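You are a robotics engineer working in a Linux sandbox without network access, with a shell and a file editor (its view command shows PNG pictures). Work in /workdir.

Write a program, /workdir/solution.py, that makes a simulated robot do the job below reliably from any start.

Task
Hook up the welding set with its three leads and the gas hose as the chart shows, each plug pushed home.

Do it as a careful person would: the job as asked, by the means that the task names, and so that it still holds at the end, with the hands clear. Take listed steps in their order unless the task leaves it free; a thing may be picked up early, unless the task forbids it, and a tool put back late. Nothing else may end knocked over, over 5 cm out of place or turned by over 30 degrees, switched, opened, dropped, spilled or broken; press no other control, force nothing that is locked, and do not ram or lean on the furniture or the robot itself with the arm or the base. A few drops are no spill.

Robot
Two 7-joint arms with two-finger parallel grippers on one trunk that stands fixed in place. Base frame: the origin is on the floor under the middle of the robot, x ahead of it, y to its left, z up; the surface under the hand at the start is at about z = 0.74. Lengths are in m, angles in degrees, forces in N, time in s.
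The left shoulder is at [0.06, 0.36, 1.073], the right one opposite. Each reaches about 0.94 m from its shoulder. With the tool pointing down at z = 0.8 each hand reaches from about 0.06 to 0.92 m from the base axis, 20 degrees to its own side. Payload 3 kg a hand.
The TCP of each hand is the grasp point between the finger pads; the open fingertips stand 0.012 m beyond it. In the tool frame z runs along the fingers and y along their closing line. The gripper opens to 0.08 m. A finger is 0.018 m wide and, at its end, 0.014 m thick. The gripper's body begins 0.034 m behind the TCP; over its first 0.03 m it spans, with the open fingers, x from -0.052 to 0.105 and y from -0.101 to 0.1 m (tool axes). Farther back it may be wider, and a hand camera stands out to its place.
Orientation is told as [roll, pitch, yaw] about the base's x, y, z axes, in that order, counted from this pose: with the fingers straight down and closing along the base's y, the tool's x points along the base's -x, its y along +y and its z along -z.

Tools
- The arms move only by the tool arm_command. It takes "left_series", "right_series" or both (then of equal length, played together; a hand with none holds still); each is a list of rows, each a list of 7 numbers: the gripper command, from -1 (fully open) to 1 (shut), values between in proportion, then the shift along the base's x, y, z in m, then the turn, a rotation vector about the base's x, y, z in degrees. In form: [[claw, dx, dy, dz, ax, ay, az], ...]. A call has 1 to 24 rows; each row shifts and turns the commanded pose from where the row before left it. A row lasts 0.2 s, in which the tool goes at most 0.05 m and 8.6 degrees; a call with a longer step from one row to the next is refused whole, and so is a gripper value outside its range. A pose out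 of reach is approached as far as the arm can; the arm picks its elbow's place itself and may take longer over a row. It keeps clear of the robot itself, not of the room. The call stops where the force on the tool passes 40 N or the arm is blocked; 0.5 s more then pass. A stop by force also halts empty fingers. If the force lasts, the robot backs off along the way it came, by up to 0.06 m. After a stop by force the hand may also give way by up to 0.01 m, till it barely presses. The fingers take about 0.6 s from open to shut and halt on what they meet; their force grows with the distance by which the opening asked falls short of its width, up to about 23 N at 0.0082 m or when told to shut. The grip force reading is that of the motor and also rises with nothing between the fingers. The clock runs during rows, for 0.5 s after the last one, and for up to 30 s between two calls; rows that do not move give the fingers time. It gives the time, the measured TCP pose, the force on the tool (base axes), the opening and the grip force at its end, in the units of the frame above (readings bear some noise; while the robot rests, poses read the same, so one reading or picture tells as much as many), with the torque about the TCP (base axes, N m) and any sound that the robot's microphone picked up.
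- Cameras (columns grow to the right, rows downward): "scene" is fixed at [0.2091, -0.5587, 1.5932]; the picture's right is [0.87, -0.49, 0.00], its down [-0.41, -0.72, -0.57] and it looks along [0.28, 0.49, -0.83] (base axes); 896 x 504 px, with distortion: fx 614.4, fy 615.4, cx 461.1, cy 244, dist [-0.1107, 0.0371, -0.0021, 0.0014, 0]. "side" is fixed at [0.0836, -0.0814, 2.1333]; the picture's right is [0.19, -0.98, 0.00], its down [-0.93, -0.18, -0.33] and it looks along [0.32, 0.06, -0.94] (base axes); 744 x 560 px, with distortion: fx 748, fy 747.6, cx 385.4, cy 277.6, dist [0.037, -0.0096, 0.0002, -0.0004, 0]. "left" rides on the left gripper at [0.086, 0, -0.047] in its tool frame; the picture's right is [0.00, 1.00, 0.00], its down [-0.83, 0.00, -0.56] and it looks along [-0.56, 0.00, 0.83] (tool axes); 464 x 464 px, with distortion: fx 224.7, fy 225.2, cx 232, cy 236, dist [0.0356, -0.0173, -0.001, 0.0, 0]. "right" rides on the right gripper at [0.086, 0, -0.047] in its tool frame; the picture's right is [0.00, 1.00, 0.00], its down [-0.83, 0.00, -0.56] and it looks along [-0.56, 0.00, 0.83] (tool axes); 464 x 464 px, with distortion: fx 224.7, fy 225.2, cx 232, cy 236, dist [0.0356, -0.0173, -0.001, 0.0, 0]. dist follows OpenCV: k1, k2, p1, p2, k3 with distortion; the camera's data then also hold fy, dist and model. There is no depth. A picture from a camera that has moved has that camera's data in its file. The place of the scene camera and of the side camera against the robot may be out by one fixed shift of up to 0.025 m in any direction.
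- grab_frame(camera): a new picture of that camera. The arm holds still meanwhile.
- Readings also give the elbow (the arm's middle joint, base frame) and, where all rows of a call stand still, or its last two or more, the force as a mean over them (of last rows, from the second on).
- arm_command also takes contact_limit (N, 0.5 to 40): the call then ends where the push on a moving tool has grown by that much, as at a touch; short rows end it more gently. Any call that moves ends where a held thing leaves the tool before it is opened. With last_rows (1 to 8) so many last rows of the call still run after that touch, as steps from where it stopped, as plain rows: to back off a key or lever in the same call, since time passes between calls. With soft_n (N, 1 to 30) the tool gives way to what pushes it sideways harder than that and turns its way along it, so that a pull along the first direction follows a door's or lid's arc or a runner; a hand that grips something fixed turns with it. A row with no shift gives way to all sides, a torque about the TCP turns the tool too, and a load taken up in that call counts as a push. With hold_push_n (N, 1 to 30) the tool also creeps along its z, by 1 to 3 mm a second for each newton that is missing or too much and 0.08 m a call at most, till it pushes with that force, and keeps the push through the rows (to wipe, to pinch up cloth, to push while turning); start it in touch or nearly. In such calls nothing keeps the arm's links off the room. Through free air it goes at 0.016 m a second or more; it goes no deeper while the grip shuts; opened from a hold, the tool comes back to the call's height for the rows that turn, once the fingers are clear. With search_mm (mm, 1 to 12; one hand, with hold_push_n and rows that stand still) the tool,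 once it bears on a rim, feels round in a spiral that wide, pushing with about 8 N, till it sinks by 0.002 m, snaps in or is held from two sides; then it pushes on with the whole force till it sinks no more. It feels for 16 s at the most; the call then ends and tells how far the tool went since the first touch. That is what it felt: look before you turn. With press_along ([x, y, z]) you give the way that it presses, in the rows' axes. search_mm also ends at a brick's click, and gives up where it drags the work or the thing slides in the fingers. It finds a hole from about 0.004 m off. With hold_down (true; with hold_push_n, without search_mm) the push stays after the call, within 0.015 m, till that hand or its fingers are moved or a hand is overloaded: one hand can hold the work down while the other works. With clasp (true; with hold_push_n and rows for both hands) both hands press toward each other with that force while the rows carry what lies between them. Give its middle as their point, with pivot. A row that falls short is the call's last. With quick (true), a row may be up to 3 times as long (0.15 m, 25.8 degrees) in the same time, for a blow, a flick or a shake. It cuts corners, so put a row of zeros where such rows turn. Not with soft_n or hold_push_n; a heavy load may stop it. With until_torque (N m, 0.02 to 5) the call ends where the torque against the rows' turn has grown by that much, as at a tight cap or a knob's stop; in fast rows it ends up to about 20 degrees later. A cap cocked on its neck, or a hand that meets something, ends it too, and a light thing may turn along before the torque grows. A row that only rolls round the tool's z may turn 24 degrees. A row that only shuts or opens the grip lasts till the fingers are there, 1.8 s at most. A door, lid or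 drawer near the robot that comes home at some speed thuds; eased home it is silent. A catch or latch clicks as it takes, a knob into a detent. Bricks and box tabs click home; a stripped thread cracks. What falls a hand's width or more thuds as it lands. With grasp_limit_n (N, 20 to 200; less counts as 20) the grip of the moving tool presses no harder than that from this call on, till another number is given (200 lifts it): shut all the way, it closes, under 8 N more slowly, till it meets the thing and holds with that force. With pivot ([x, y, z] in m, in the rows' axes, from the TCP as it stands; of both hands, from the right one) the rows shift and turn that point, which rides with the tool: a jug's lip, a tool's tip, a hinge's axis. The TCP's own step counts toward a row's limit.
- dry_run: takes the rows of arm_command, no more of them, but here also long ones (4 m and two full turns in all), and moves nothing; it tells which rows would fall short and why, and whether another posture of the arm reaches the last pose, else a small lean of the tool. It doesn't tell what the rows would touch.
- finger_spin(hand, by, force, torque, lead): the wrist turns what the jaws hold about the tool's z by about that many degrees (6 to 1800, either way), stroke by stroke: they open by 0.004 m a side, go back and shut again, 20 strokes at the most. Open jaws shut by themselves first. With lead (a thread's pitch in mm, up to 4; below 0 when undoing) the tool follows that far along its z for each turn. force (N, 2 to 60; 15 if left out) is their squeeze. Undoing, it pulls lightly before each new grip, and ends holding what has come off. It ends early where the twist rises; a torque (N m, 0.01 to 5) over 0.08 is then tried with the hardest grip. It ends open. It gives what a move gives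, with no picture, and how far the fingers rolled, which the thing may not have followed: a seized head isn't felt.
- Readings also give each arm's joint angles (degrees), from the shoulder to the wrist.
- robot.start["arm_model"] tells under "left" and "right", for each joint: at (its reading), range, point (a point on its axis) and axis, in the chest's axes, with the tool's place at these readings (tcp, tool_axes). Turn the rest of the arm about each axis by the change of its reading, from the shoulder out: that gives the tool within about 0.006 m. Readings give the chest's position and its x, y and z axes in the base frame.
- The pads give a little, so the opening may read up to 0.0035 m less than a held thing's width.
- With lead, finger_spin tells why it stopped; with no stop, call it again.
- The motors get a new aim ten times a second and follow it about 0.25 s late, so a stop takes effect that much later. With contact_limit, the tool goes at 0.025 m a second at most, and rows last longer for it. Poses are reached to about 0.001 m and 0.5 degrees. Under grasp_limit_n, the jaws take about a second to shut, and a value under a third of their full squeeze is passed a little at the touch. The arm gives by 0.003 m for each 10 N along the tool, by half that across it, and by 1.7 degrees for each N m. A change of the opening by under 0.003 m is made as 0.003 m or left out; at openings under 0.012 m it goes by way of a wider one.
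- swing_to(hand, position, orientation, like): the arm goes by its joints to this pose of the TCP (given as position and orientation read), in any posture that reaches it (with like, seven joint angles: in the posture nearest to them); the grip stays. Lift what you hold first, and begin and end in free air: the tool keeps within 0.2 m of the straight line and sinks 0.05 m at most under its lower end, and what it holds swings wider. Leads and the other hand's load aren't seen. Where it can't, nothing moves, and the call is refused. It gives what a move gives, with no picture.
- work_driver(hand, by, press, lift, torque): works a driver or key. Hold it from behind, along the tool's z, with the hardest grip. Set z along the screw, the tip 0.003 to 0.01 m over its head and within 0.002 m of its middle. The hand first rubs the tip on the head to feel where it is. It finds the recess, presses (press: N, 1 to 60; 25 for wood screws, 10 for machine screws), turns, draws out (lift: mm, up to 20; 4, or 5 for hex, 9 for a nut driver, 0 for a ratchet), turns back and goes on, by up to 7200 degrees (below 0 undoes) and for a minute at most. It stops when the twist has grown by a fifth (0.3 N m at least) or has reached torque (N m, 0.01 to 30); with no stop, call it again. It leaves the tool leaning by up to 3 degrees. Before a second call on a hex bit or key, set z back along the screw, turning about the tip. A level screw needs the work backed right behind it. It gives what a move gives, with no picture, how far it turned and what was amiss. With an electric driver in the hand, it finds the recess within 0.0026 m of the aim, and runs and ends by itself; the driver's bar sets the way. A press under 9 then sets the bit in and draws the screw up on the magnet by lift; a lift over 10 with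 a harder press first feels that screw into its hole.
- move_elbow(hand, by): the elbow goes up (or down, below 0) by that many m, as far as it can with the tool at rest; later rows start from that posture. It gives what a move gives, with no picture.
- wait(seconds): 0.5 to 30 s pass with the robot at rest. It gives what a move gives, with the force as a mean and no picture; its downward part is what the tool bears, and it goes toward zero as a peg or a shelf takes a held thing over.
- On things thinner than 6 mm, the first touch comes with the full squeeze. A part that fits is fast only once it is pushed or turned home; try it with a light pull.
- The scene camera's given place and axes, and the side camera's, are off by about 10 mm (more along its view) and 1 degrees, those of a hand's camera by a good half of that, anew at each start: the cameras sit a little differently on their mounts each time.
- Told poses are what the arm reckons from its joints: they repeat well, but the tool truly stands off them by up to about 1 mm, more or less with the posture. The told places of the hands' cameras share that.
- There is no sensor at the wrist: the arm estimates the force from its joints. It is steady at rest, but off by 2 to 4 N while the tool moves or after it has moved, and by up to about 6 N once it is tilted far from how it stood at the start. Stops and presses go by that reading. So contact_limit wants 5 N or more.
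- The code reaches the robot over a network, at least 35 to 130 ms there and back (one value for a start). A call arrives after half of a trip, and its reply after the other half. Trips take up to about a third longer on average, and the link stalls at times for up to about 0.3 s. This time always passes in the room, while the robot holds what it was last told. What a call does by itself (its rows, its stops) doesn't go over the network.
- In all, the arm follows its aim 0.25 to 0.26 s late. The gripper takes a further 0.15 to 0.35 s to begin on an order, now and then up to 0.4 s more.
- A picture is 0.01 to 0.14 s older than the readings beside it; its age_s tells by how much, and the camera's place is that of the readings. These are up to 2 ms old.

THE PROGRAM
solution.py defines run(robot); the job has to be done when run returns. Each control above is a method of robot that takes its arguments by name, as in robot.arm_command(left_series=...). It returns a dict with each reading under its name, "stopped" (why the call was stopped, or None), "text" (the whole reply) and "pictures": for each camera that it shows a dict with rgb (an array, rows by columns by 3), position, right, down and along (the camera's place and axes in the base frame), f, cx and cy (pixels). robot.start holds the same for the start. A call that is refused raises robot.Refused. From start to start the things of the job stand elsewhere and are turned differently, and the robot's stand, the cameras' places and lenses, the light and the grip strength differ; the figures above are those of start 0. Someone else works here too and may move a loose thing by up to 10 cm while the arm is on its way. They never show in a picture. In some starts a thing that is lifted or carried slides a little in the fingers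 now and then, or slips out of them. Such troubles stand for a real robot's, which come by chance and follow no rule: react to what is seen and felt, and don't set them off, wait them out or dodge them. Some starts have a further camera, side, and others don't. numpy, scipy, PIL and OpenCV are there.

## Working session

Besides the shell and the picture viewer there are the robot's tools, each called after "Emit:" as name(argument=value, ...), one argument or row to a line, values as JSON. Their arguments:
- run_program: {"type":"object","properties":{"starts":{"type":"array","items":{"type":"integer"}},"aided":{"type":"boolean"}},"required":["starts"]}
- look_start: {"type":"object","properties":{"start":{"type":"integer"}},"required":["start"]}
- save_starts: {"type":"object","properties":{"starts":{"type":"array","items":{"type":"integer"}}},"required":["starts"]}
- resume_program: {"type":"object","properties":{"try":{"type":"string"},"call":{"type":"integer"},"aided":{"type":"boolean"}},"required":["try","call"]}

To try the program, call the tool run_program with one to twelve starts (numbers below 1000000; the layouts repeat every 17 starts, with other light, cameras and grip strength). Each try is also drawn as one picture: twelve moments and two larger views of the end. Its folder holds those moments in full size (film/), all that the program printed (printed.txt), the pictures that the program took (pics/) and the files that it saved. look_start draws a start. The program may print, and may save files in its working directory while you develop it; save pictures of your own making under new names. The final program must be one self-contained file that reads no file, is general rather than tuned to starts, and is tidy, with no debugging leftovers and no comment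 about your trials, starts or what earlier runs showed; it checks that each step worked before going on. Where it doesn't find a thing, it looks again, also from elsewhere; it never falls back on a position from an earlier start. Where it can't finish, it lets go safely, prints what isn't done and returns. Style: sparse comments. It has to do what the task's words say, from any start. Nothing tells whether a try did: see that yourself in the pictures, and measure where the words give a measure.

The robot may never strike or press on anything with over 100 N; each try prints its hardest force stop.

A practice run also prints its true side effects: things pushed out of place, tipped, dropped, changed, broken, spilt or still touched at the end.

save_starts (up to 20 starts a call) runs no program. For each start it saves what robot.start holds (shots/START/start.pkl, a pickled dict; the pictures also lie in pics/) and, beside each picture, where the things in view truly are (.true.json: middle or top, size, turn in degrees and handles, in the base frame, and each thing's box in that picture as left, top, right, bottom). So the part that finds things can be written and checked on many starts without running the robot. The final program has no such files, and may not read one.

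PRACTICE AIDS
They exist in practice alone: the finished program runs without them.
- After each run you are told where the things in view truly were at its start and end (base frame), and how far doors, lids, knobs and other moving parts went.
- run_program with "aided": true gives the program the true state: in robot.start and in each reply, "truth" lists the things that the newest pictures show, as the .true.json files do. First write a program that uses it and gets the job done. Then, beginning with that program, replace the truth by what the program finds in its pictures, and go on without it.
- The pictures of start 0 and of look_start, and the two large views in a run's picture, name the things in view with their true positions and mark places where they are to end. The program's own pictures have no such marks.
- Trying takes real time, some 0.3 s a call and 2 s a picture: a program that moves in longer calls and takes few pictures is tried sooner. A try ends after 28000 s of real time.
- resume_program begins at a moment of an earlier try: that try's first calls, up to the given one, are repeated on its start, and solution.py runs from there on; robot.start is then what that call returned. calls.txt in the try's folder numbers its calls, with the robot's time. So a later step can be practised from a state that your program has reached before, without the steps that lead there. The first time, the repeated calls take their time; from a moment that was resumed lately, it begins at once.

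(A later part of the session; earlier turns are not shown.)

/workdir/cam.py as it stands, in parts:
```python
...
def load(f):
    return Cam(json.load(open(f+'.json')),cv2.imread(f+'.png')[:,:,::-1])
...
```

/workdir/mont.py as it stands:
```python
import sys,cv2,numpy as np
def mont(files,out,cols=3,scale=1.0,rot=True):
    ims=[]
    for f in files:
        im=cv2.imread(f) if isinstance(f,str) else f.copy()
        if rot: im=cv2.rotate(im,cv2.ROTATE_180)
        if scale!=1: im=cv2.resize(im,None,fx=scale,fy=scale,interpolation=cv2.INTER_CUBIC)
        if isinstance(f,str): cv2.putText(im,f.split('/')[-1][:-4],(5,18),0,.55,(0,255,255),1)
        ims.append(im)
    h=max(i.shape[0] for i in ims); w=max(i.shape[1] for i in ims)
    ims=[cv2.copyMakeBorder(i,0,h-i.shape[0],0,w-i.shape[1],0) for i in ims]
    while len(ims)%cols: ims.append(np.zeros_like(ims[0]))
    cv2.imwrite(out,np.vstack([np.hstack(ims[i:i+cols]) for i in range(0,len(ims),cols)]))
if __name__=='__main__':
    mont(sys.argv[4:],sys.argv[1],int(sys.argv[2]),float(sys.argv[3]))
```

View /workdir/v/a.png

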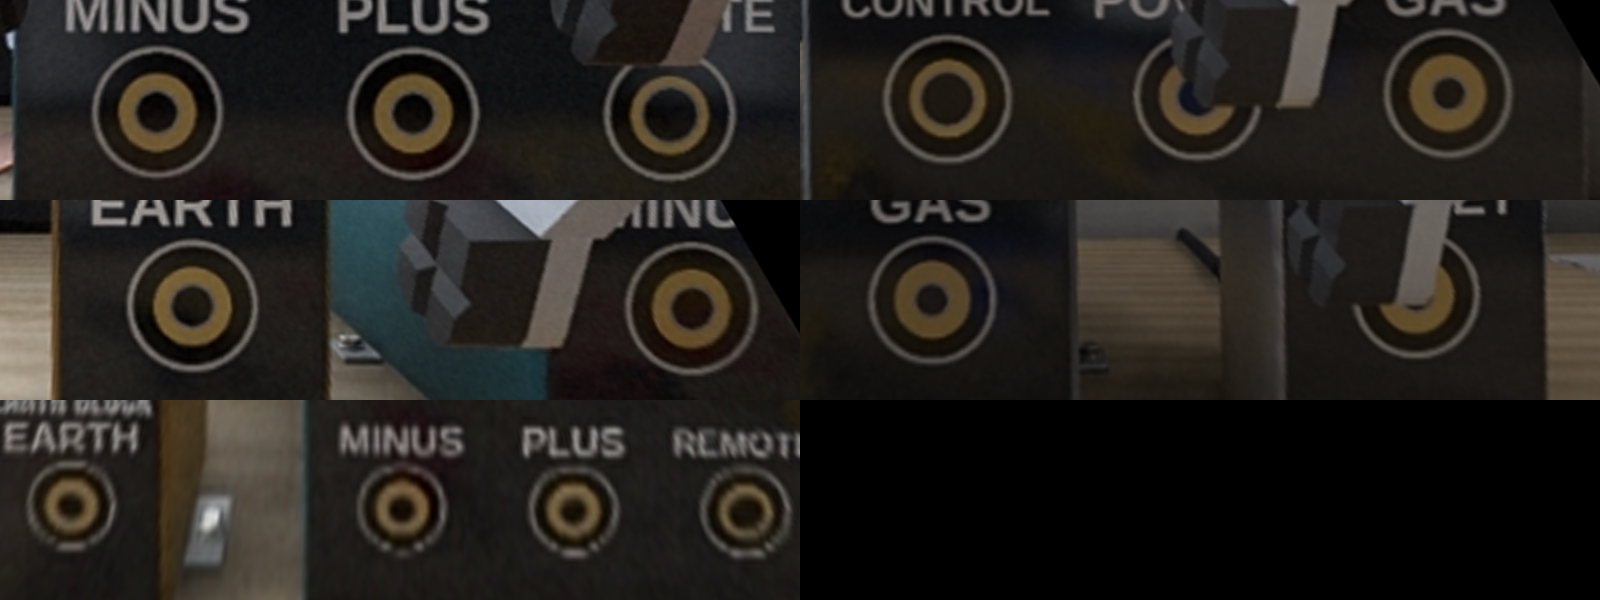

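```bash
cd /workdir; mkdir -p src; cat > src/a_base.py <<'EOF'
"""Hooks up the welding set: both plugs of each lead go into the sockets that the chart gives them."""
import math

import cv2
import numpy as np
from scipy import ndimage
from scipy.optimize import least_squares
from scipy.spatial.transform import Rotation

HANDS = ("left", "right")
SIDE = {"left": 1.0, "right": -1.0}
OTHER = {"left": "right", "right": "left"}
DOWN = np.diag([-1.0, 1.0, -1.0])
UP = np.array([0.0, 0.0, 1.0])
TABLE_Z = 0.74
SOCKET_RISE = 0.05


def unit(v):
    return np.asarray(v, float) / np.linalg.norm(v)


def turn(axis, degrees):
    return Rotation.from_rotvec(unit(axis) * degrees, degrees=True).as_matrix()


def attitude(yaw=0.0, tilt=0.0, lean=0.0):
    """Tool axes: fingers tilted ahead by tilt, hand leaning to the left by lean, all turned by yaw."""
    return turn(UP, yaw) @ turn((1, 0, 0), -lean) @ turn((0, 1, 0), -tilt) @ DOWN


def heading(yaw):
    return np.array([math.cos(math.radians(yaw)), math.sin(math.radians(yaw)), 0.0])


def yaw_of(v):
    return math.degrees(math.atan2(v[1], v[0]))


class View:
    """A picture with its camera; mount is the camera's offset (shift, turn) in its own axes."""

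    def __init__(self, picture, mount=None):
        self.rgb = np.ascontiguousarray(picture["rgb"])
        self.told_place = np.array(picture["position"], float)
        u, _, vt = np.linalg.svd(np.array([picture["right"], picture["down"], picture["along"]], float).T)
        self.told_axes = u @ vt
        self.focal = np.array([picture["f"], picture.get("fy", picture["f"])], float)
        self.centre = np.array([picture["cx"], picture["cy"]], float)
        self.dist = np.array(picture.get("dist", np.zeros(5)), float)
        self.remount(np.zeros(6) if mount is None else mount)

    def remount(self, mount):
        self.place = self.told_place + self.told_axes @ mount[:3]
        self.axes = self.told_axes @ Rotation.from_rotvec(mount[3:]).as_matrix()

    def project(self, points):
        q = (np.asarray(points, float) - self.place) @ self.axes
        depth = np.maximum(q[..., 2], 1e-4)
        x, y = np.clip(q[..., 0] / depth, -1.7, 1.7), np.clip(q[..., 1] / depth, -1.7, 1.7)
        k1, k2, p1, p2, k3 = self.dist
        r2 = x * x + y * y
        gain = 1 + r2 * (k1 + r2 * (k2 + r2 * k3))
        gain = np.where(r2 > 2.6, 2.0, gain)
        u = x * gain + 2 * p1 * x * y + p2 * (r2 + 2 * x * x)
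        v = y * gain + p1 * (r2 + 2 * y * y) + 2 * p2 * x * y
        return np.stack([u, v], -1) * self.focal + self.centre

    def ray(self, pixels):
        pixels = np.asarray(pixels, float)
        matrix = np.array([[self.focal[0], 0, self.centre[0]], [0, self.focal[1], self.centre[1]], [0, 0, 1]])
        flat = cv2.undistortPoints(pixels.reshape(-1, 1, 2), matrix, self.dist).reshape(-1, 2)
        rays = np.c_[flat, np.ones(len(flat))] @ self.axes.T
        return (rays / np.linalg.norm(rays, axis=1)[:, None]).reshape(pixels.shape[:-1] + (3,))

    def on_level(self, pixels, z):
        rays = self.ray(pixels)
        return self.place + rays * ((z - self.place[2]) / rays[..., 2])[..., None]

    def shows(self, pixels, margin=0):
        height, width = self.rgb.shape[:2]
        return ((pixels[..., 0] >= margin) & (pixels[..., 0] <= width - 1 - margin)
                & (pixels[..., 1] >= margin) & (pixels[..., 1] <= height - 1 - margin))

    def sample(self, image, points):
        pixels = self.project(points).astype(np.float32)
        return cv2.remap(image, pixels[..., 0], pixels[..., 1], cv2.INTER_LINEAR)
EOF
cat > src/b_sockets.py <<'EOF'


# Sockets: a brass ring inside a printed white ring

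RING_RADIUS, BRASS_RADIUS, HOLE_RADIUS = 0.0159, 0.0097, 0.0048


def socket_pattern(step, blur, reach=0.0185):
    half = int(round(reach / step))
    fine = (np.arange(-half * 4 - 1.5, half * 4 + 2)) * step / 4
    radius = np.hypot(*np.meshgrid(fine, fine))
    pattern = ((np.abs(radius - RING_RADIUS) < 0.00065) | ((radius > HOLE_RADIUS) & (radius < BRASS_RADIUS)))
    pattern = cv2.resize(pattern.astype(np.float32), (2 * half + 1,) * 2, interpolation=cv2.INTER_AREA)
    return cv2.GaussianBlur(pattern, (0, 0), blur / step)


def panel_grid(middle, normal, across, upward):
    left = np.cross(UP, normal)
    return middle + across[None, :, None] * left + upward[:, None, None] * UP


def brightness(view):
    return view.rgb[..., :2].astype(np.float32).mean(-1)


def centre_socket(view, guess, normal, reach=0.006):
    """Match quality and picture position of the socket that is expected near guess."""
    step = 0.0004
    pattern = socket_pattern(step, 0.7 * np.linalg.norm(guess - view.place) / view.focal[0])
    half = len(pattern) // 2 + int(reach / step)
    span = np.arange(-half, half + 1) * step
    grid = panel_grid(guess, normal, span, span)
    match = cv2.matchTemplate(view.sample(brightness(view), grid), pattern, cv2.TM_CCOEFF_NORMED)
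    row, col = np.unravel_index(match.argmax(), match.shape)
    if not (0 < row < len(match) - 1 and 0 < col < len(match) - 1):
        return 0.0, view.project(guess)
    offset = []
    for index, (a, b, c) in ((col, match[row, col - 1:col + 2]), (row, match[row - 1:row + 2, col])):
        offset.append((index - len(match) // 2 + 0.5 * (a - c) / min(a - 2 * b + c, -1e-9)) * step)
    pixel = view.project(panel_grid(guess, normal, np.array(offset[:1]), np.array(offset[1:]))[0, 0])
    return (float(match[row, col]) if view.shows(pixel, 8) else 0.0), pixel


def spot_sockets(view, height):
    """Rough places of all sockets in the picture, taking them to be at that height."""
    step, ahead = 0.001, np.array([1.0, 0.0, 0.0])
    gray = brightness(view)
    xs = np.arange(view.place[0] + 0.1, view.place[0] + 0.6, 0.0015)
    ys = np.arange(-0.5, 0.5, step)
    scores = []
    for x in xs:
        middle = np.array([x, view.place[1], height])
        pattern = socket_pattern(step, 0.8 * np.linalg.norm(middle - view.place) / view.focal[0])
        span = (np.arange(len(pattern)) - len(pattern) // 2) * step
        strip = view.sample(gray, panel_grid(middle, ahead, ys, span))
        scores.append(np.pad(cv2.matchTemplate(strip, pattern, cv2.TM_CCOEFF_NORMED)[0], len(pattern) // 2))
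    scores = np.array(scores)
    peaks = (scores == ndimage.maximum_filter(scores, (25, 35))) & (scores > 0.55)
    return [(np.array([xs[i], view.place[1] + ys[j], height]), float(scores[i, j])) for i, j in zip(*np.nonzero(peaks))]
EOF
cat src/a_base.py src/b_sockets.py > dev.py; cat > util.py <<'EOF'
import json,cv2,numpy as np
def pic(f):
    d=json.load(open(f+'.json')); d['rgb']=cv2.imread(f+'.png')[:,:,::-1]; return d
np.set_printoptions(precision=4,suppress=True,linewidth=170)
EOF
python3 -c "
from dev import *
from util import *
import time
P='runs/002_start0/pics/'
for k in ['003_left','017_left','006_left','020_right']:
    t=time.time(); v=View(pic(P+k)); r=spot_sockets(v,0.79); print(k,[(p[:2].round(3).tolist(),round(s,2),round(centre_socket(v,p,np.array([1.,0,0]))[0],2)) for p,s in r],time.time()-t)
"
```

```text
003_left [([0.565, -0.175], 0.55, 0.0), ([0.565, -0.112], 0.76, 0.78), ([0.567, 0.002], 0.78, 0.79), ([0.567, 0.066], 0.92, 0.94), ([0.568, 0.129], 0.88, 0.94), ([0.568, 0.252], 0.91, 0.93), ([0.675, -0.024], 0.57, 0.57)] 1.413025140762329
017_left [([0.567, 0.002], 0.79, 0.79), ([0.567, 0.066], 0.91, 0.94), ([0.568, 0.129], 0.91, 0.94), ([0.568, 0.252], 0.91, 0.95)] 1.3758277893066406
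006_left [([0.563, 0.07], 0.9, 0.9), ([0.565, 0.131], 0.91, 0.92), ([0.566, 0.252], 0.87, 0.91)] 1.1425321102142334
020_right [([0.581, -0.107], 0.78, 0.8), ([0.583, -0.171], 0.7, 0.72), ([0.586, -0.237], 0.96, 0.96), ([0.76, 0.213], 0.57, 0.0), ([0.788, -0.067], 0.62, 0.61), ([0.797, -0.15], 0.59, 0.58), ([0.841, -0.218], 0.63, 0.63)] 1.20920991897583
```

```bash
cd /workdir; cat > src/e_arms.py <<'EOF'


# Arms

class Arms:
    def __init__(self, robot):
        self.robot = robot
        self.state = dict(robot.start)
        self.claw = {hand: -1.0 for hand in HANDS}
        self.mount = {hand: np.zeros(6) for hand in HANDS}

    def call(self, name, **arguments):
        reply = getattr(self.robot, name)(**arguments)
        self.state.update(reply)
        return reply

    def place(self, hand):
        return np.array(self.state[hand + "_position"], float)

    def axes(self, hand):
        return Rotation.from_euler("xyz", self.state[hand + "_orientation"], degrees=True).as_matrix() @ DOWN

    def force(self, hand):
        return np.array(self.state[hand + "_ft_force"], float)

    def opening(self, hand):
        return self.state[hand + "_opening"]

    def rows(self, hand, poses, step):
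        rows, place, axes = [], self.place(hand), self.axes(hand)
        for goal, goal_axes in poses:
            shift = np.asarray(goal, float) - place
            twist = Rotation.from_matrix(goal_axes @ axes.T).as_rotvec(degrees=True)
            count = max(1, math.ceil(np.linalg.norm(shift) / step), math.ceil(np.linalg.norm(twist) / min(8.0, 250 * step)))
            rows += [[self.claw[hand], *(shift / count).tolist(), *(twist / count).tolist()]] * count
            place, axes = np.asarray(goal, float), goal_axes
        return rows

    def rest(self, hand, count=1):
        return [[self.claw[hand]] + [0.0] * 6] * count

    def play(self, hand, rows, **options):
        for first in range(0, len(rows), 24):
            reply = self.call("arm_command", **{hand + "_series": rows[first:first + 24]}, **options)
            if reply["stopped"]:
                return False
        return True

    def follow(self, hand, poses, step=0.04, **options):
        return self.play(hand, self.rows(hand, poses, step) + self.rest(hand), **options)

    def move(self, hand, place, axes=None, step=0.04, **options):
        return self.follow(hand, [(place, self.axes(hand) if axes is None else axes)], step, **options)

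    def jaws(self, hand, width):
        self.claw[hand] = float(np.clip(1 - width / 0.04, -1, 1))
        self.play(hand, self.rest(hand, 2))

    def look(self, hand):
        view = View(self.robot.grab_frame(camera=hand)["pictures"][hand], self.mount[hand])
        view.hand, view.opening = hand, self.opening(hand)
        return view
EOF
cat > src/x_survey.py <<'EOF'

import pickle,time
def run(robot):
    A=Arms(robot); data=[]
    def shot(h,tag):
        r=robot.grab_frame(camera=h); data.append(dict(hand=h,tag=tag,pic=r['pictures'][h],place=A.place(h),axes=A.axes(h),opening=A.opening(h),truth=r.get('truth')))
        return View(r['pictures'][h])
    found=[]
    for h in HANDS: A.move(h,[0.42,0.25*SIDE[h]+0.03,1.08],attitude())
    for h in HANDS:
        A.move(h,[0.42,0.15*SIDE[h]+0.03,1.0],attitude(tilt=10))
        p=A.place(h); A.call('wait',seconds=0.5); q=A.place(h);A.call('wait',seconds=1); print(p,q,A.place(h))
        found+=spot_sockets(shot(h,'first'),0.79)
        A.move(h,[0.42,0.3*SIDE[h]+0.03,1.05],attitude())
    good=np.array([p for p,s in found if s>0.8]); print(good)
    X=np.median(good[:,0]); lo,hi=good[:,1].min(),good[:,1].max()
    for h in HANDS:
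        s=SIDE[h]; Y=(hi-0.16) if h=='left' else (lo+0.16)
        for dx,dy,z,yaw,tilt,lean in [(-0.15,0.10,0.89,-30,5,0),(-0.15,0.0,0.86,0,30,0),(-0.16,-0.10,0.89,30,5,0),(-0.15,-0.06,0.89,0,10,-30),(-0.10,0,0.97,0,-15,0),(-0.15,0.06,0.89,0,10,30),(-0.16,0.12,0.85,0,15,0)]:
            A.move(h,[X+dx,Y+s*dy,z],attitude(s*yaw,tilt,s*lean)); print(h,A.state['stopped'],A.place(h)-[X+dx,Y+s*dy,z])
            shot(h,'cal')
        for dy in (0.12,-0.08):
            A.move(h,[X-0.12,Y+s*dy,1.0],attitude(0,-20,0)); shot(h,'top')
        A.move(h,[0.42,0.35*s+0.03,1.05],attitude())
    pickle.dump(data,open('data.pkl','wb'))
EOF
cat src/a_base.py src/b_sockets.py src/e_arms.py src/x_survey.py > solution.py
```

```text
(no output)
```

Emit:
run_program(
  starts=[0,2,14],
  aided=true,
)

```text
start 0: the program ran to its end; ended at 65 s after 50 calls; force stops 0; side effects: none; picture: runs/005_start0/film.png
truly, at the start (base frame, m): black lead middle [0.421, 0.343, 0.746]; black plug middle [0.544, 0.336, 0.75], turned -119.0 degrees; black plug middle [0.494, 0.245, 0.75], turned -119.0 degrees; red lead middle [0.404, 0.129, 0.746]; red plug middle [0.525, 0.116, 0.75], turned -121.0 degrees; red plug middle [0.471, 0.027, 0.75], turned -121.0 degrees; yellow lead middle [0.399, -0.083, 0.745]; yellow plug middle [0.521, -0.078, 0.75], turned -113.0 degrees; yellow plug middle [0.48, -0.173, 0.75], turned -113.0 degrees; blue hose middle [0.296, -0.233, 0.745]; blue plug middle [0.419, -0.244, 0.748], turned -120.0 degrees; blue plug middle [0.367, -0.334, 0.748], turned -120.0 degrees; long rib middle [0.52, -0.524, 0.769], turned 0.0 degrees
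truly, at the end (base frame, m): black lead middle [0.421, 0.343, 0.746]; black plug middle [0.544, 0.336, 0.75], turned -119.0 degrees; black plug middle [0.494, 0.245, 0.75], turned -119.0 degrees; red lead middle [0.404, 0.129, 0.746]; red plug middle [0.525, 0.116, 0.75], turned -121.0 degrees; red plug middle [0.471, 0.027, 0.75], turned -121.0 degrees; yellow lead middle [0.399, -0.083, 0.745]; yellow plug middle [0.521, -0.078, 0.75], turned -113.0 degrees; yellow plug middle [0.48, -0.173, 0.75], turned -113.0 degrees; blue hose middle [0.296, -0.233, 0.745]; blue plug middle [0.419, -0.244, 0.748], turned -120.0 degrees; blue plug middle [0.367, -0.334, 0.748], turned -120.0 degrees; long rib middle [0.52, -0.524, 0.769], turned 0.0 degrees; long apron middle [0.52, -0.558, 0.769], turned 0.0 degrees; long rib middle [0.52, -0.592, 0.769], turned 0.0 degrees; long apron middle [0.52, -0.626, 0.769], turned 0.0 degrees
[0.4197 0.1795 1.0004] [0.4194 0.1795 1.0004] [0.4195 0.1795 1.0004]
[ 0.4192 -0.1193  1.0001] [ 0.4193 -0.1195  1.0002] [ 0.4193 -0.1195  1.0002]
[[ 0.5651  0.0673  0.79  ]
 [ 0.5651  0.1303  0.79  ]
 [ 0.5666  0.2523  0.79  ]
 [ 0.5731  0.1254  0.79  ]
 [ 0.5746  0.0654  0.79  ]
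 [ 0.5776 -0.2346  0.79  ]
 [ 0.5776 -0.1716  0.79  ]
 [ 0.5806 -0.3586  0.79  ]]
left None [ 1.25e-03  7.00e-04 -1.00e-04]
left None [-0.00015 -0.0004  -0.0003 ]
left None [-0.00045 -0.0001   0.0003 ]
left None [0.00025 0.0005  0.0002 ]
left None [5.5e-04 1.0e-04 3.0e-04]
left None [-0.00015  0.0007  -0.0009 ]
left None [-0.00015 -0.0003   0.0007 ]
right None [-5.e-05  2.e-04  4.e-04]
right None [ 5.50000000e-04 -2.49800181e-16 -2.00000000e-04]
right None [-0.00065  0.0002  -0.0005 ]
right None [-0.00015 -0.0002   0.0002 ]
right None [5.5e-04 1.0e-04 4.0e-04]
right None [-0.00025 -0.0003  -0.0006 ]
right None [0.00075 0.0004  0.0006 ]

start 2: the program ran to its end; ended at 62 s after 50 calls; force stops 0; side effects: none; picture: runs/005_start2/film.png
truly, at the start (base frame, m): black lead middle [0.306, 0.087, 0.746]; black plug middle [0.413, 0.147, 0.75], turned -86.0 degrees; black plug middle [0.42, 0.043, 0.75], turned -86.0 degrees; red lead middle [0.421, 0.092, 0.765]; red plug middle [0.532, 0.14, 0.75], turned -93.0 degrees; red plug middle [0.526, 0.036, 0.75], turned -93.0 degrees; yellow lead middle [0.385, -0.081, 0.745]; yellow plug middle [0.506, -0.096, 0.75], turned -123.0 degrees; yellow plug middle [0.45, -0.184, 0.75], turned -123.0 degrees; blue hose middle [0.392, -0.29, 0.745]; blue plug middle [0.508, -0.247, 0.748], turned -94.0 degrees; blue plug middle [0.5, -0.35, 0.748], turned -94.0 degrees
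truly, at the end (base frame, m): black lead middle [0.306, 0.087, 0.746]; black plug middle [0.413, 0.147, 0.75], turned -86.0 degrees; black plug middle [0.42, 0.043, 0.75], turned -86.0 degrees; red lead middle [0.421, 0.092, 0.765]; red plug middle [0.532, 0.14, 0.75], turned -93.0 degrees; red plug middle [0.526, 0.036, 0.75], turned -93.0 degrees; yellow lead middle [0.385, -0.081, 0.745]; yellow plug middle [0.506, -0.096, 0.75], turned -123.0 degrees; yellow plug middle [0.45, -0.184, 0.75], turned -123.0 degrees; blue hose middle [0.392, -0.29, 0.745]; blue plug middle [0.508, -0.247, 0.748], turned -94.0 degrees; blue plug middle [0.5, -0.35, 0.748], turned -94.0 degrees; long rib middle [0.52, -0.524, 0.769], turned 0.0 degrees; long apron middle [0.52, -0.558, 0.769], turned 0.0 degrees; long rib middle [0.52, -0.592, 0.769], turned 0.0 degrees; long apron middle [0.52, -0.626, 0.769], turned 0.0 degrees
[0.4202 0.1797 1.0002] [0.4201 0.1798 1.0001] [0.4201 0.1798 1.0001]
[ 0.4192 -0.1198  0.9999] [ 0.4193 -0.1199  1.    ] [ 0.4193 -0.1199  1.    ]
[[ 0.584   0.0649  0.79  ]
 [ 0.5855  0.1299  0.79  ]
 [ 0.587   0.2589  0.79  ]
 [ 0.5701  0.1346  0.79  ]
 [ 0.5716  0.0726  0.79  ]
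 [ 0.5731 -0.1694  0.79  ]
 [ 0.5731 -0.1064  0.79  ]
 [ 0.5746 -0.3564  0.79  ]
 [ 0.5746 -0.2334  0.79  ]]
left None [-0.0007  0.0006 -0.0006]
left None [ 0.0004 -0.0007 -0.0002]
left None [-3.00000000e-04 -5.09791862e-16 -1.00000000e-04]
left None [0.0005 0.001  0.0002]
left None [-1.e-04 -2.e-04  1.e-04]
left None [-0.0003 -0.0005 -0.0002]
left None [-4.00000000e-04 -4.99600361e-16 -1.00000000e-04]
right None [-0.0001 -0.0007 -0.0003]
right None [-1.11022302e-16  8.00000000e-04  6.00000000e-04]
right None [-0.0001 -0.0005 -0.0004]
right None [-0.0003  0.0002  0.0007]
right None [ 0.001  -0.0006  0.0002]
right None [-6.e-04  1.e-04 -2.e-04]
right None [ 3.e-04  3.e-04 -1.e-04]

start 14: the program ran to its end; ended at 57 s after 50 calls; force stops 0; side effects: none; picture: runs/005_start14/film.png
truly, at the start (base frame, m): black lead middle [0.53, 0.264, 0.746]; black plug middle [0.593, 0.373, 0.75], turned -54.0 degrees; black plug middle [0.649, 0.279, 0.75], turned -56.0 degrees; red lead middle [0.516, 0.121, 0.748]; red plug middle [0.626, 0.167, 0.75], turned -92.0 degrees; red plug middle [0.628, 0.08, 0.75], turned -85.0 degrees; yellow lead middle [0.501, 0.104, 0.745]; yellow plug middle [0.616, 0.147, 0.75], turned -94.0 degrees; yellow plug middle [0.605, 0.044, 0.75], turned -95.0 degrees; blue hose middle [0.364, -0.101, 0.743]; blue plug middle [0.463, -0.029, 0.748], turned -79.0 degrees; blue plug middle [0.484, -0.131, 0.748], turned -79.0 degrees; long rib middle [0.62, -0.424, 0.769], turned 0.0 degrees
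truly, at the end (base frame, m): black lead middle [0.53, 0.264, 0.746]; black plug middle [0.593, 0.373, 0.75], turned -54.0 degrees; black plug middle [0.649, 0.279, 0.75], turned -56.0 degrees; red lead middle [0.516, 0.121, 0.748]; red plug middle [0.626, 0.167, 0.75], turned -92.0 degrees; red plug middle [0.628, 0.08, 0.75], turned -85.0 degrees; yellow lead middle [0.501, 0.104, 0.745]; yellow plug middle [0.616, 0.147, 0.75], turned -94.0 degrees; yellow plug middle [0.605, 0.044, 0.75], turned -95.0 degrees; blue hose middle [0.364, -0.101, 0.743]; blue plug middle [0.463, -0.029, 0.748], turned -79.0 degrees; blue plug middle [0.484, -0.131, 0.748], turned -79.0 degrees; long rib middle [0.62, -0.424, 0.769], turned 0.0 degrees; long apron middle [0.62, -0.458, 0.769], turned 0.0 degrees; long rib middle [0.62, -0.492, 0.769], turned 0.0 degrees; long apron middle [0.62, -0.526, 0.769], turned 0.0 degrees
[0.4199 0.1801 1.0001] [0.4199 0.1802 1.0002] [0.4199 0.1802 1.0001]
[ 0.4199 -0.1195  1.    ] [ 0.4199 -0.1196  1.0001] [ 0.4199 -0.1196  1.0001]
[[ 0.6873  0.3558  0.79  ]
 [ 0.6888  0.2318  0.79  ]
 [ 0.6903  0.1678  0.79  ]
 [ 0.6933 -0.0782  0.79  ]
 [ 0.6948 -0.1432  0.79  ]
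 [ 0.6699 -0.2479  0.79  ]
 [ 0.6699 -0.1289  0.79  ]
 [ 0.6699 -0.0669  0.79  ]
 [ 0.6699 -0.0049  0.79  ]
 [ 0.6699  0.1081  0.79  ]
 [ 0.6699  0.1711  0.79  ]
 [ 0.6699  0.2341  0.79  ]]
left None [ 1.00000000e-04 -5.55111512e-16 -1.00000000e-04]
left None [ 8.00000000e-04 -5.55111512e-16 -1.00000000e-04]
left None [-8.e-04 -1.e-04  1.e-04]
left None [ 0.0006 -0.0001  0.0006]
left None [-0.0007  0.0003 -0.0005]
left None [-0.0002  0.0003  0.0006]
left None [-1.11022302e-16 -5.00000000e-04 -2.00000000e-04]
right None [-0.0004 -0.0002 -0.0002]
right None [ 2.e-04 -2.e-04 -1.e-04]
right None [ 1.e-04 -4.e-04  7.e-04]
right None [ 8.e-04  6.e-04 -1.e-04]
right None [-2.e-04 -6.e-04  1.e-04]
right None [-9.e-04 -3.e-04 -1.e-04]
right None [ 1.e-04  2.e-04 -1.e-04]
```

```bash
cd /workdir; ls runs runs/005*
```

```text
runs:
002_start0
003_start0
004_start0
005_start0
005_start14
005_start2

runs/005_start0:
calls.txt
data.pkl
film
film.png
pics
printed.txt
solution.py

runs/005_start14:
calls.txt
data.pkl
film
film.png
pics
printed.txt
solution.py

runs/005_start2:
calls.txt
data.pkl
film
film.png
pics
printed.txt
solution.py
```

```bash
cd /workdir; python3 - <<'EOF'
import re
s=open('src/b_sockets.py').read()
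s=s.replace('''RING_RADIUS, BRASS_RADIUS, HOLE_RADIUS = 0.0159, 0.0097, 0.0048


def socket_pattern(step, blur, reach=0.0185):
    half = int(round(reach / step))''','''RING_RADIUS, BRASS_RADIUS, HOLE_RADII = 0.0159, 0.0097, (0.0042, 0.0064)
AHEAD = np.array([1.0, 0.0, 0.0])


def socket_pattern(step, blur, hole):
    half = int(round(0.0185 / step))''').replace("(radius > HOLE_RADIUS)","(radius > hole)")
a=s.index('def centre_socket')
s=s[:a]+'''def centre_socket(view, guess, normal, reach):
    """Match quality and picture position of the socket that is expected near guess."""
    step, pixel = 0.0005, view.project(guess)
    if not view.shows(pixel, 12):
        return 0.0, pixel
    blur = 0.7 * np.linalg.norm(guess - view.place) / view.focal[0]
    patterns = [socket_pattern(step, blur, hole) for hole in HOLE_RADII]
    half = len(patterns[0]) // 2 + int(reach / step)
    span = np.arange(-half, half + 1) * step
    patch = view.sample(brightness(view), panel_grid(guess, normal, span, span))
    match = max((cv2.matchTemplate(patch, pattern, cv2.TM_CCOEFF_NORMED) for pattern in patterns), key=np.max)
    row, col = np.unravel_index(match.argmax(), match.shape)
    if not (0 < row < len(match) - 1 and 0 < col < len(match) - 1):
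        return 0.0, pixel
    offset = []
    for index, (a, b, c) in ((col, match[row, col - 1:col + 2]), (row, match[row - 1:row + 2, col])):
        offset.append((index - len(match) // 2 + 0.5 * (a - c) / min(a - 2 * b + c, -1e-9)) * step)
    point = panel_grid(guess, normal, np.array(offset[:1]), np.array(offset[1:]))[0, 0]
    return float(match[row, col]), view.project(point)


def spot_sockets(view, nearest, farthest):
    """Rough places of the sockets in a picture that lie between these x."""
    step, height, gray = 0.00125, TABLE_Z + SOCKET_RISE, brightness(view)
    xs, ys = np.arange(nearest, farthest, 0.002), np.arange(-0.4, 0.4, step)
    scores = []
    for x in xs:
        middle = np.array([x, view.place[1], height])
        pattern = socket_pattern(step, 0.8 * np.linalg.norm(middle - view.place) / view.focal[0], np.mean(HOLE_RADII))
        span = (np.arange(len(pattern)) - len(pattern) // 2) * step
        strip = view.sample(gray, panel_grid(middle, AHEAD, ys, span))
        scores.append(np.pad(cv2.matchTemplate(strip, pattern, cv2.TM_CCOEFF_NORMED)[0], len(pattern) // 2))
    scores = np.array(scores)
    peaks = (scores == ndimage.maximum_filter(scores, (19, 29))) & (scores > 0.6)
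    rough = [np.array([xs[i], view.place[1] + ys[j], height]) for i, j in zip(*np.nonzero(peaks))]
    return [point for point in rough if centre_socket(view, point, AHEAD, 0.003)[0] > 0.78]


def merge_sockets(points):
    """Sightings merged into one row, from left to right, with the number of sightings of each."""
    points = np.array(points)
    points = points[np.abs(points[:, 0] - np.median(points[:, 0])) < 0.045]
    points = points[np.argsort(-points[:, 1])]
    groups = np.split(points, np.nonzero(-np.diff(points[:, 1]) > 0.025)[0] + 1)
    return np.array([np.median(group, 0) for group in groups]), np.array([len(group) for group in groups])


def row_normal(sockets):
    slope = np.polyfit(sockets[:, 1], sockets[:, 0], 1)[0]
    return unit([1.0, -slope, 0.0])


def adjust(views, sockets):
    """Fits the sockets' places and both cameras' mounts to all sightings."""
    mounts = {hand: np.zeros(6) for hand in HANDS}
    spread = np.array([0.006] * 3 + [0.012] * 3)
    for reach, least in ((0.016, 0.7), (0.004, 0.82)):
        normal = AHEAD if reach > 0.01 else row_normal(sockets)
        seen = []
        for view in views:
            view.remount(mounts[view.hand])
            found = [(k, *centre_socket(view, socket, normal, reach)) for k, socket in enumerate(sockets)]
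            found = [(k, pixel) for k, quality, pixel in found if quality > least]
            if found:
                seen.append((view, [k for k, _ in found], np.array([pixel for _, pixel in found])))
        first = sockets

        def errors(values):
            points = values[12:].reshape(-1, 3)
            parts = [values[:6] / spread, values[6:12] / spread, (points - first).ravel() / 0.03]
            for view, which, pixels in seen:
                view.remount(values[:6] if view.hand == HANDS[0] else values[6:12])
                scale = np.linalg.norm(points[which] - view.place, axis=1)[:, None] / view.focal[0]
                parts.append(((view.project(points[which]) - pixels) / (0.3 + 0.0004 / scale)).ravel())
            return np.concatenate(parts)

        start = np.concatenate([mounts[hand] for hand in HANDS] + [sockets.ravel()])
        fit = least_squares(errors, start, loss="soft_l1", f_scale=2.0, x_scale=0.001)
        mounts = dict(zip(HANDS, (fit.x[:6], fit.x[6:12])))
        sockets = fit.x[12:].reshape(-1, 3)
    sightings = np.bincount(np.concatenate([which for _, which, _ in seen]), minlength=len(sockets))
    return sockets, mounts, sightings, float(np.sqrt(np.mean(fit.fun ** 2)))
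'''
open('src/b_sockets.py','w').write(s)
EOF
cat src/a_base.py src/b_sockets.py > dev.py; cat > t_ba.py <<'EOF'
from dev import *
from util import *
import pickle,time,sys
for r in sys.argv[1:]:
    data=pickle.load(open(r+'/data.pkl','rb')); t=time.time()
    V=[]
    for d in data:
        v=View(d['pic']); v.hand=d['hand']; v.tag=d['tag']; V.append(v)
    pts=sum([spot_sockets(v,0.45,0.85) for v in V if v.tag=='first'],[])
    X=np.median(np.array(pts)[:,0]); print(time.time()-t)
    pts+=sum([spot_sockets(v,X-0.04,X+0.04) for v in V if v.tag=='cal'],[])
    S,n=merge_sockets(pts); print(n,time.time()-t)
    S,m,n,e=adjust([v for v in V if v.tag!='top'],S); print(S.T*1000,n,e,time.time()-t)
    print({k:np.r_[x[:3]*1000,np.degrees(x[3:])].round(2) for k,x in m.items()}, np.diff(S[:,1])*1000)
    pickle.dump((S,m),open(r+'/cal.pkl','wb'))
EOF
python3 t_ba.py runs/005*
```

```text
0.592552900314331
[ 7 10 10 13 12  9  8  6] 1.8398280143737793
[[ 575.0712  574.9068  574.8096  574.8498  574.7548  574.4432  574.6279  574.6004]
 [ 254.4434  132.5701   69.6706    6.9486 -106.884  -169.7224 -232.4654 -353.8123]
 [ 790.26    790.3204  790.3768  790.3235  790.2652  790.2638  790.0344  789.9419]] [ 7 10 10 13 13  9  9  7] 0.44023220731098994 3.6834356784820557
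{'left': array([ 1.67,  5.51,  7.  , -0.18,  0.15, -0.33]), 'right': array([-0.34, -4.44, -3.18, -0.48,  0.51,  0.55])} [-121.8734  -62.8995  -62.7219 -113.8326  -62.8385  -62.743  -121.3469]
0.6228163242340088
[ 6  9 10 12 12 10  9  5] 1.8952805995941162
[[ 675.1887  675.2072  675.0049  675.1984  674.8124  674.834   675.1943  675.6658]
 [ 353.8662  232.1939  169.1428  106.5625   -7.3396  -69.9076 -132.6823 -254.2996]
 [ 790.0726  789.9253  790.0586  790.0409  790.2278  790.0563  789.69    789.2705]] [ 6 10 10 11 13 10 10  7] 0.5513077517549505 3.9806394577026367
{'left': array([ 2.04, -7.23, -2.96,  0.19, -0.01,  0.42]), 'right': array([-0.32,  2.47, -2.11, -0.01, -0.47,  0.19])} [-121.6724  -63.051   -62.5803 -113.9021  -62.5681  -62.7747 -121.6173]
0.6339430809020996
[ 4  7  9  9 12  8  8  6] 1.8779935836791992
[[ 574.433   574.0454  574.0196  574.4611  574.3946  574.4944  574.4031  574.3629]
 [ 255.2886  133.0634   69.9937    6.8903 -107.3152 -170.5723 -233.6709 -355.7545]
 [ 790.3599  790.4721  790.4481  790.276   790.1092  790.0986  790.0328  789.7602]] [ 7 10  9 13 13  8  9  7] 0.412106744283604 3.822316884994507
{'left': array([ 1.67, -6.43,  8.46,  0.15, -0.26, -0.54]), 'right': array([-1.2 , -0.66,  3.19, -0.21,  0.07,  0.43])} [-122.2252  -63.0697  -63.1034 -114.2055  -63.2571  -63.0986 -122.0836]
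```

```bash
cd /workdir
cat > src/x_exp.py <<'EOF'

import pickle
LOG=open('log.txt','w')
def log(*a): print(*a,file=LOG,flush=True)
def st(A,h,tag):
    s=A.state; log(tag,s['time_s'],s[h+'_position'],s[h+'_orientation'],'F',s[h+'_ft_force'],'T',s[h+'_ft_torque'],s[h+'_opening'],s[h+'_finger_force'],s['stopped'],[l for l in s['text'].split('\n') if not any(l.startswith(k) for k in('left','right','chest','time','stopped'))])
def plugs(robot,name):
    T={}
    for c in ('side','scene'):
        for t in robot.grab_frame(camera=c)['truth']:
            if t['name']==name+' plug': T[tuple(t['centre'])]=t
    return list(T.values())
def setup(robot):
    A=Arms(robot); S,m=pickle.load(open('/workdir/runs/005_start0/cal.pkl','rb')); A.mount=m; return A,S
def pick(A,h,c,yaw,back,tilt,z=0.7565):
    u=heading(yaw); g=np.array([c[0],c[1],z])-back*u
    A.move(h,g+[-0.03,0,0.15],attitude(yaw,tilt)); A.jaws(h,0.045)
    A.move(h,g+[0,0,0.035],attitude(yaw,tilt),step=0.02); A.look(h)
    A.move(h,g,attitude(yaw,tilt),step=0.01,contact_limit=8); st(A,h,'down'); A.look(h)
    A.claw[h]=1; A.play(h,A.rest(h,5)); st(A,h,'shut'); A.look(h)
    A.move(h,g+[-0.02,0,0.05],step=0.01); st(A,h,'up'); A.look(h)
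    return g
EOF
cat > src/x_1.py <<'EOF'
def run(robot):
    A,S=setup(robot); h='left'; o='right'
    A.move(o,[0.44,-0.2,1.0],attitude(80,30)); A.move(o,[0.44,-0.13,0.84],attitude(80,30))
    g=pick(A,h,[0.471,0.027],-31,0.019,21); A.look(o)
    s=S[2]; tip=0.047; dz=0.0065
    A.move(h,s+[-tip-0.02,0,dz],attitude(0,21),step=0.015); st(A,h,'pre'); A.look(h); A.look(o)
    A.move(h,s+[-tip-0.003,0,dz],attitude(0,21),step=0.005); st(A,h,'near'); A.look(h); A.look(o)
    for k in range(10):
        A.play(h,[[1,0.002,0,0,0,0,0]]+A.rest(h,3)); st(A,h,'step')
        if k in(3,6,9): A.look(o)
    A.look(h)
    A.jaws(h,0.04); st(A,h,'open'); A.look(h); A.look(o)
    A.move(h,A.place(h)+[-0.02,0,0.08]); A.look(h); A.look(o)
EOF
cat src/a_base.py src/b_sockets.py src/e_arms.py src/x_exp.py src/x_1.py > solution.py
```

```text
(no output)
```

Emit:
run_program(
  starts=[0],
  aided=true,
)

```text
start 0: the program ran to its end; ended at 43 s after 39 calls; force stops 0; side effects: none; picture: runs/006_start0/film.png
truly, at the start (base frame, m): black lead middle [0.421, 0.343, 0.746]; black plug middle [0.544, 0.336, 0.75], turned -119.0 degrees; black plug middle [0.494, 0.245, 0.75], turned -119.0 degrees; red lead middle [0.404, 0.129, 0.746]; red plug middle [0.525, 0.116, 0.75], turned -121.0 degrees; red plug middle [0.471, 0.027, 0.75], turned -121.0 degrees; yellow lead middle [0.399, -0.083, 0.745]; yellow plug middle [0.521, -0.078, 0.75], turned -113.0 degrees; yellow plug middle [0.48, -0.173, 0.75], turned -113.0 degrees; blue hose middle [0.296, -0.233, 0.745]; blue plug middle [0.419, -0.244, 0.748], turned -120.0 degrees; blue plug middle [0.367, -0.334, 0.748], turned -120.0 degrees; long rib middle [0.52, -0.524, 0.769], turned 0.0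 degrees
truly, at the end (base frame, m): black lead middle [0.421, 0.343, 0.746]; black plug middle [0.544, 0.336, 0.75], turned -119.0 degrees; black plug middle [0.494, 0.245, 0.75], turned -119.0 degrees; red lead middle [0.443, 0.108, 0.763]; red plug middle [0.547, 0.133, 0.751], turned -106.0 degrees; red plug middle [0.559, 0.07, 0.79], turned -90.0 degrees; yellow lead middle [0.399, -0.083, 0.745]; yellow plug middle [0.521, -0.078, 0.75], turned -113.0 degrees; yellow plug middle [0.48, -0.173, 0.75], turned -113.0 degrees; blue hose middle [0.296, -0.233, 0.745]; blue plug middle [0.419, -0.244, 0.748], turned -120.0 degrees; blue plug middle [0.367, -0.334, 0.748], turned -120.0 degrees; long rib middle [0.52, -0.524, 0.769], turned 0.0 degrees; long apron middle [0.52, -0.558, 0.769], turned 0.0 degrees
```

```bash
cd /workdir; R=runs/006_start0; cat $R/log.txt | cut -c1-260; P=$R/pics; ls $P | grep png | tr '\n' ' '; L=($(ls $P/*_left.png)); Q=($(ls $P/*_right.png)); python3 mont.py v/a.png 4 0.85 ${L[1]} ${L[3]} ${L[4]} ${L[5]} ${L[6]} ${L[7]} ${L[8]} ${L[9]} ${Q[1]} ${Q[3]} ${Q[6]} ${Q[8]}
```

```text
down 13.3 [0.4549, 0.0371, 0.7561] [0.1, -20.9, -31.1] F [-3.8, -1.0, 1.4] T [0.2, -0.22, 0.08] 0.0451 0.0 None []
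shut 15.5 [0.455, 0.0372, 0.7562] [0.1, -21.0, -31.1] F [-3.4, -1.1, 1.8] T [0.21, -0.22, 0.09] 0.0196 23.3 None []
up 17.8 [0.4349, 0.0362, 0.8064] [0.1, -21.1, -31.1] F [-2.2, 1.0, -1.0] T [-0.06, -0.19, -0.12] 0.0196 22.8 None []
pre 20.7 [0.5076, 0.0699, 0.7966] [-0.3, -21.2, 0.0] F [-1.5, -1.5, -1.4] T [-0.02, -0.07, 0.03] 0.0196 23.5 None []
near 22.7 [0.5247, 0.069, 0.7971] [-0.1, -20.7, -0.1] F [-1.8, -0.5, -3.6] T [0.17, -0.19, 0.02] 0.0196 22.9 None []
step 24.5 [0.5267, 0.0695, 0.7971] [-0.1, -20.7, -0.1] F [-2.1, -1.1, -4.2] T [0.25, -0.14, 0.05] 0.0196 23.2 None []
step 25.9 [0.529, 0.0694, 0.7968] [-0.1, -20.7, -0.1] F [-1.6, -0.8, -4.1] T [0.08, -0.13, 0.01] 0.0196 22.4 None []
step 27.4 [0.5306, 0.0699, 0.7965] [0.4, -20.7, 0.0] F [-2.2, 1.2, -4.5] T [0.17, -0.11, 0.05] 0.0196 23.3 None []
step 28.8 [0.5317, 0.0699, 0.7967] [0.5, -20.6, 0.0] F [-3.5, 1.4, -4.6] T [0.1, 0.02, 0.1] 0.0196 23.1 None []
step 30.4 [0.5335, 0.0699, 0.7964] [0.5, -20.6, -0.1] F [-4.8, 1.0, -4.3] T [0.1, 0.11, 0.27] 0.0196 22.6 None []
step 31.9 [0.5355, 0.0699, 0.7965] [0.5, -20.6, -0.1] F [-5.7, 1.0, -3.5] T [0.17, 0.13, 0.19] 0.0196 22.8 None []
step 33.4 [0.5364, 0.0699, 0.7965] [0.5, -20.6, -0.2] F [-9.1, 2.1, -2.8] T [0.09, 0.11, 0.16] 0.0196 23.7 None []
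step 35.0 [0.5373, 0.0697, 0.7964] [0.6, -20.6, 0.0] F [-11.6, 3.9, -2.2] T [-0.03, -0.03, 0.2] 0.0196 22.7 None []
step 36.4 [0.5379, 0.0696, 0.7965] [0.6, -20.5, 0.0] F [-15.2, 4.0, -1.0] T [0.09, -0.03, 0.19] 0.0196 22.6 None []
step 37.9 [0.5395, 0.0699, 0.7965] [0.6, -20.5, -0.1] F [-15.0, 3.6, -1.2] T [-0.01, -0.02, 0.24] 0.0196 23.1 None []
open 40.5 [0.5395, 0.0699, 0.7965] [0.5, -20.5, 0.0] F [-1.1, -0.5, -1.3] T [-0.02, -0.06, 0.06] 0.0396 0.1 None []
000_left.png 000_right.png 000_scene.png 000_side.png 007_left.png 010_left.png 012_left.png 014_left.png 015_right.png 018_left.png 019_right.png 021_left.png 022_right.png 028_right.png 033_right.png 038_right.png 039_left.png 041_left.png 042_right.png 044_left.png 045_right.png 
```

View /workdir/v/a.png

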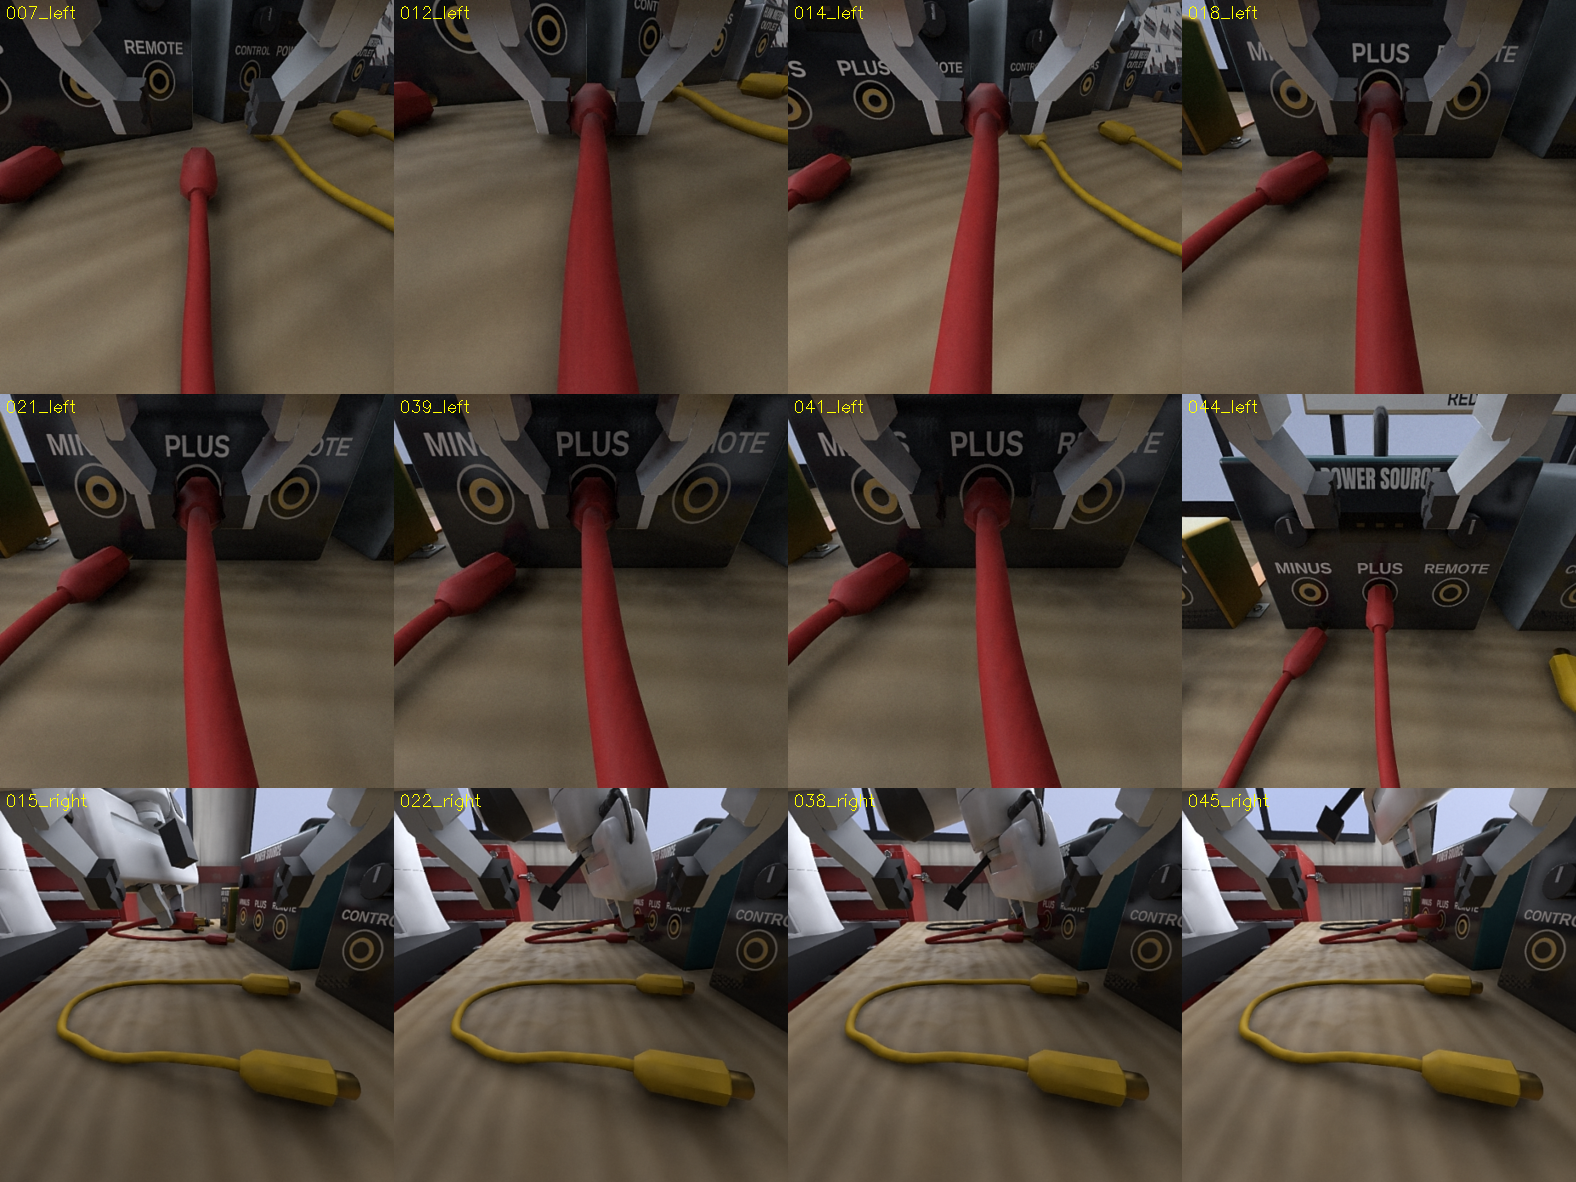

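```bash
cd /workdir; cat > src/x_1.py <<'EOF'
def run(robot):
    A,S=setup(robot); h='right'; o='left'
    for h,y in (('right',-0.41),('left',0.455)):
      for tilt in (0,25,30,35,40,50):
        A.move(h,[0.47 if h=='right' else 0.5,y,0.9 if tilt==0 else 0.80],attitude(0,tilt) if h=='left' else attitude(0,tilt))
        if h=='right' and tilt==0:
            A.jaws(h,0.02)
        if h=='right': break
        A.move(h,[0.5,y,0.745],step=0.004,contact_limit=6); A.call('wait',seconds=0.5); st(A,h,f'tilt {tilt}')
        A.move(h,[0.5,y,0.82])
      A.move(h,[0.45,y*0.8,1.0],attitude())
    h='right'
    for tilt in (25,30,35,40):
        A.move(h,[0.50,-0.26,0.9 if tilt==25 else 0.82],attitude(0,tilt))
        A.move(h,[0.50,-0.23,0.79],attitude(0,tilt))
        A.move(h,[0.56,-0.23,0.79],step=0.004,contact_limit=6); A.call('wait',seconds=0.5); st(A,h,f'knob tilt {tilt}')
        A.move(h,[0.50,-0.23,0.79])
    A.move(h,[0.45,-0.3,1.0],attitude())
EOF
cat src/a_base.py src/b_sockets.py src/e_arms.py src/x_exp.py src/x_1.py > solution.py
python3 -c "
from dev import *
from util import *
import pickle
S,m=pickle.load(open('runs/005_start0/cal.pkl','rb'))
v=View(pic('runs/003_start0/pics/007_right'),m['right'])
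ys=0.10; xs=np.arange(0.30,0.54,0.0002); zs=np.arange(1.18,0.99,-0.0002)
G=np.stack(np.broadcast_arrays(xs[None],ys,zs[:,None]),-1); im=v.sample(v.rgb[:,:,::-1].copy(),G)
for k in range(-8,16):
    x=int((0.45-k*0.01-0.30)/0.0002); cv2.line(im,(x,0),(x,im.shape[0]),(0,255,255) if k%5==0 else (0,110,0),1)
for k in range(-2,16):
    y=int((1.18-1.02-k*0.01)/0.0002); cv2.line(im,(0,y),(im.shape[1],y),(0,255,255) if k%5==0 else (0,110,0),1)
cv2.imwrite('v/a.png',cv2.resize(im,None,fx=.7,fy=.7,interpolation=cv2.INTER_AREA))
"
```

```text
(no output)
```

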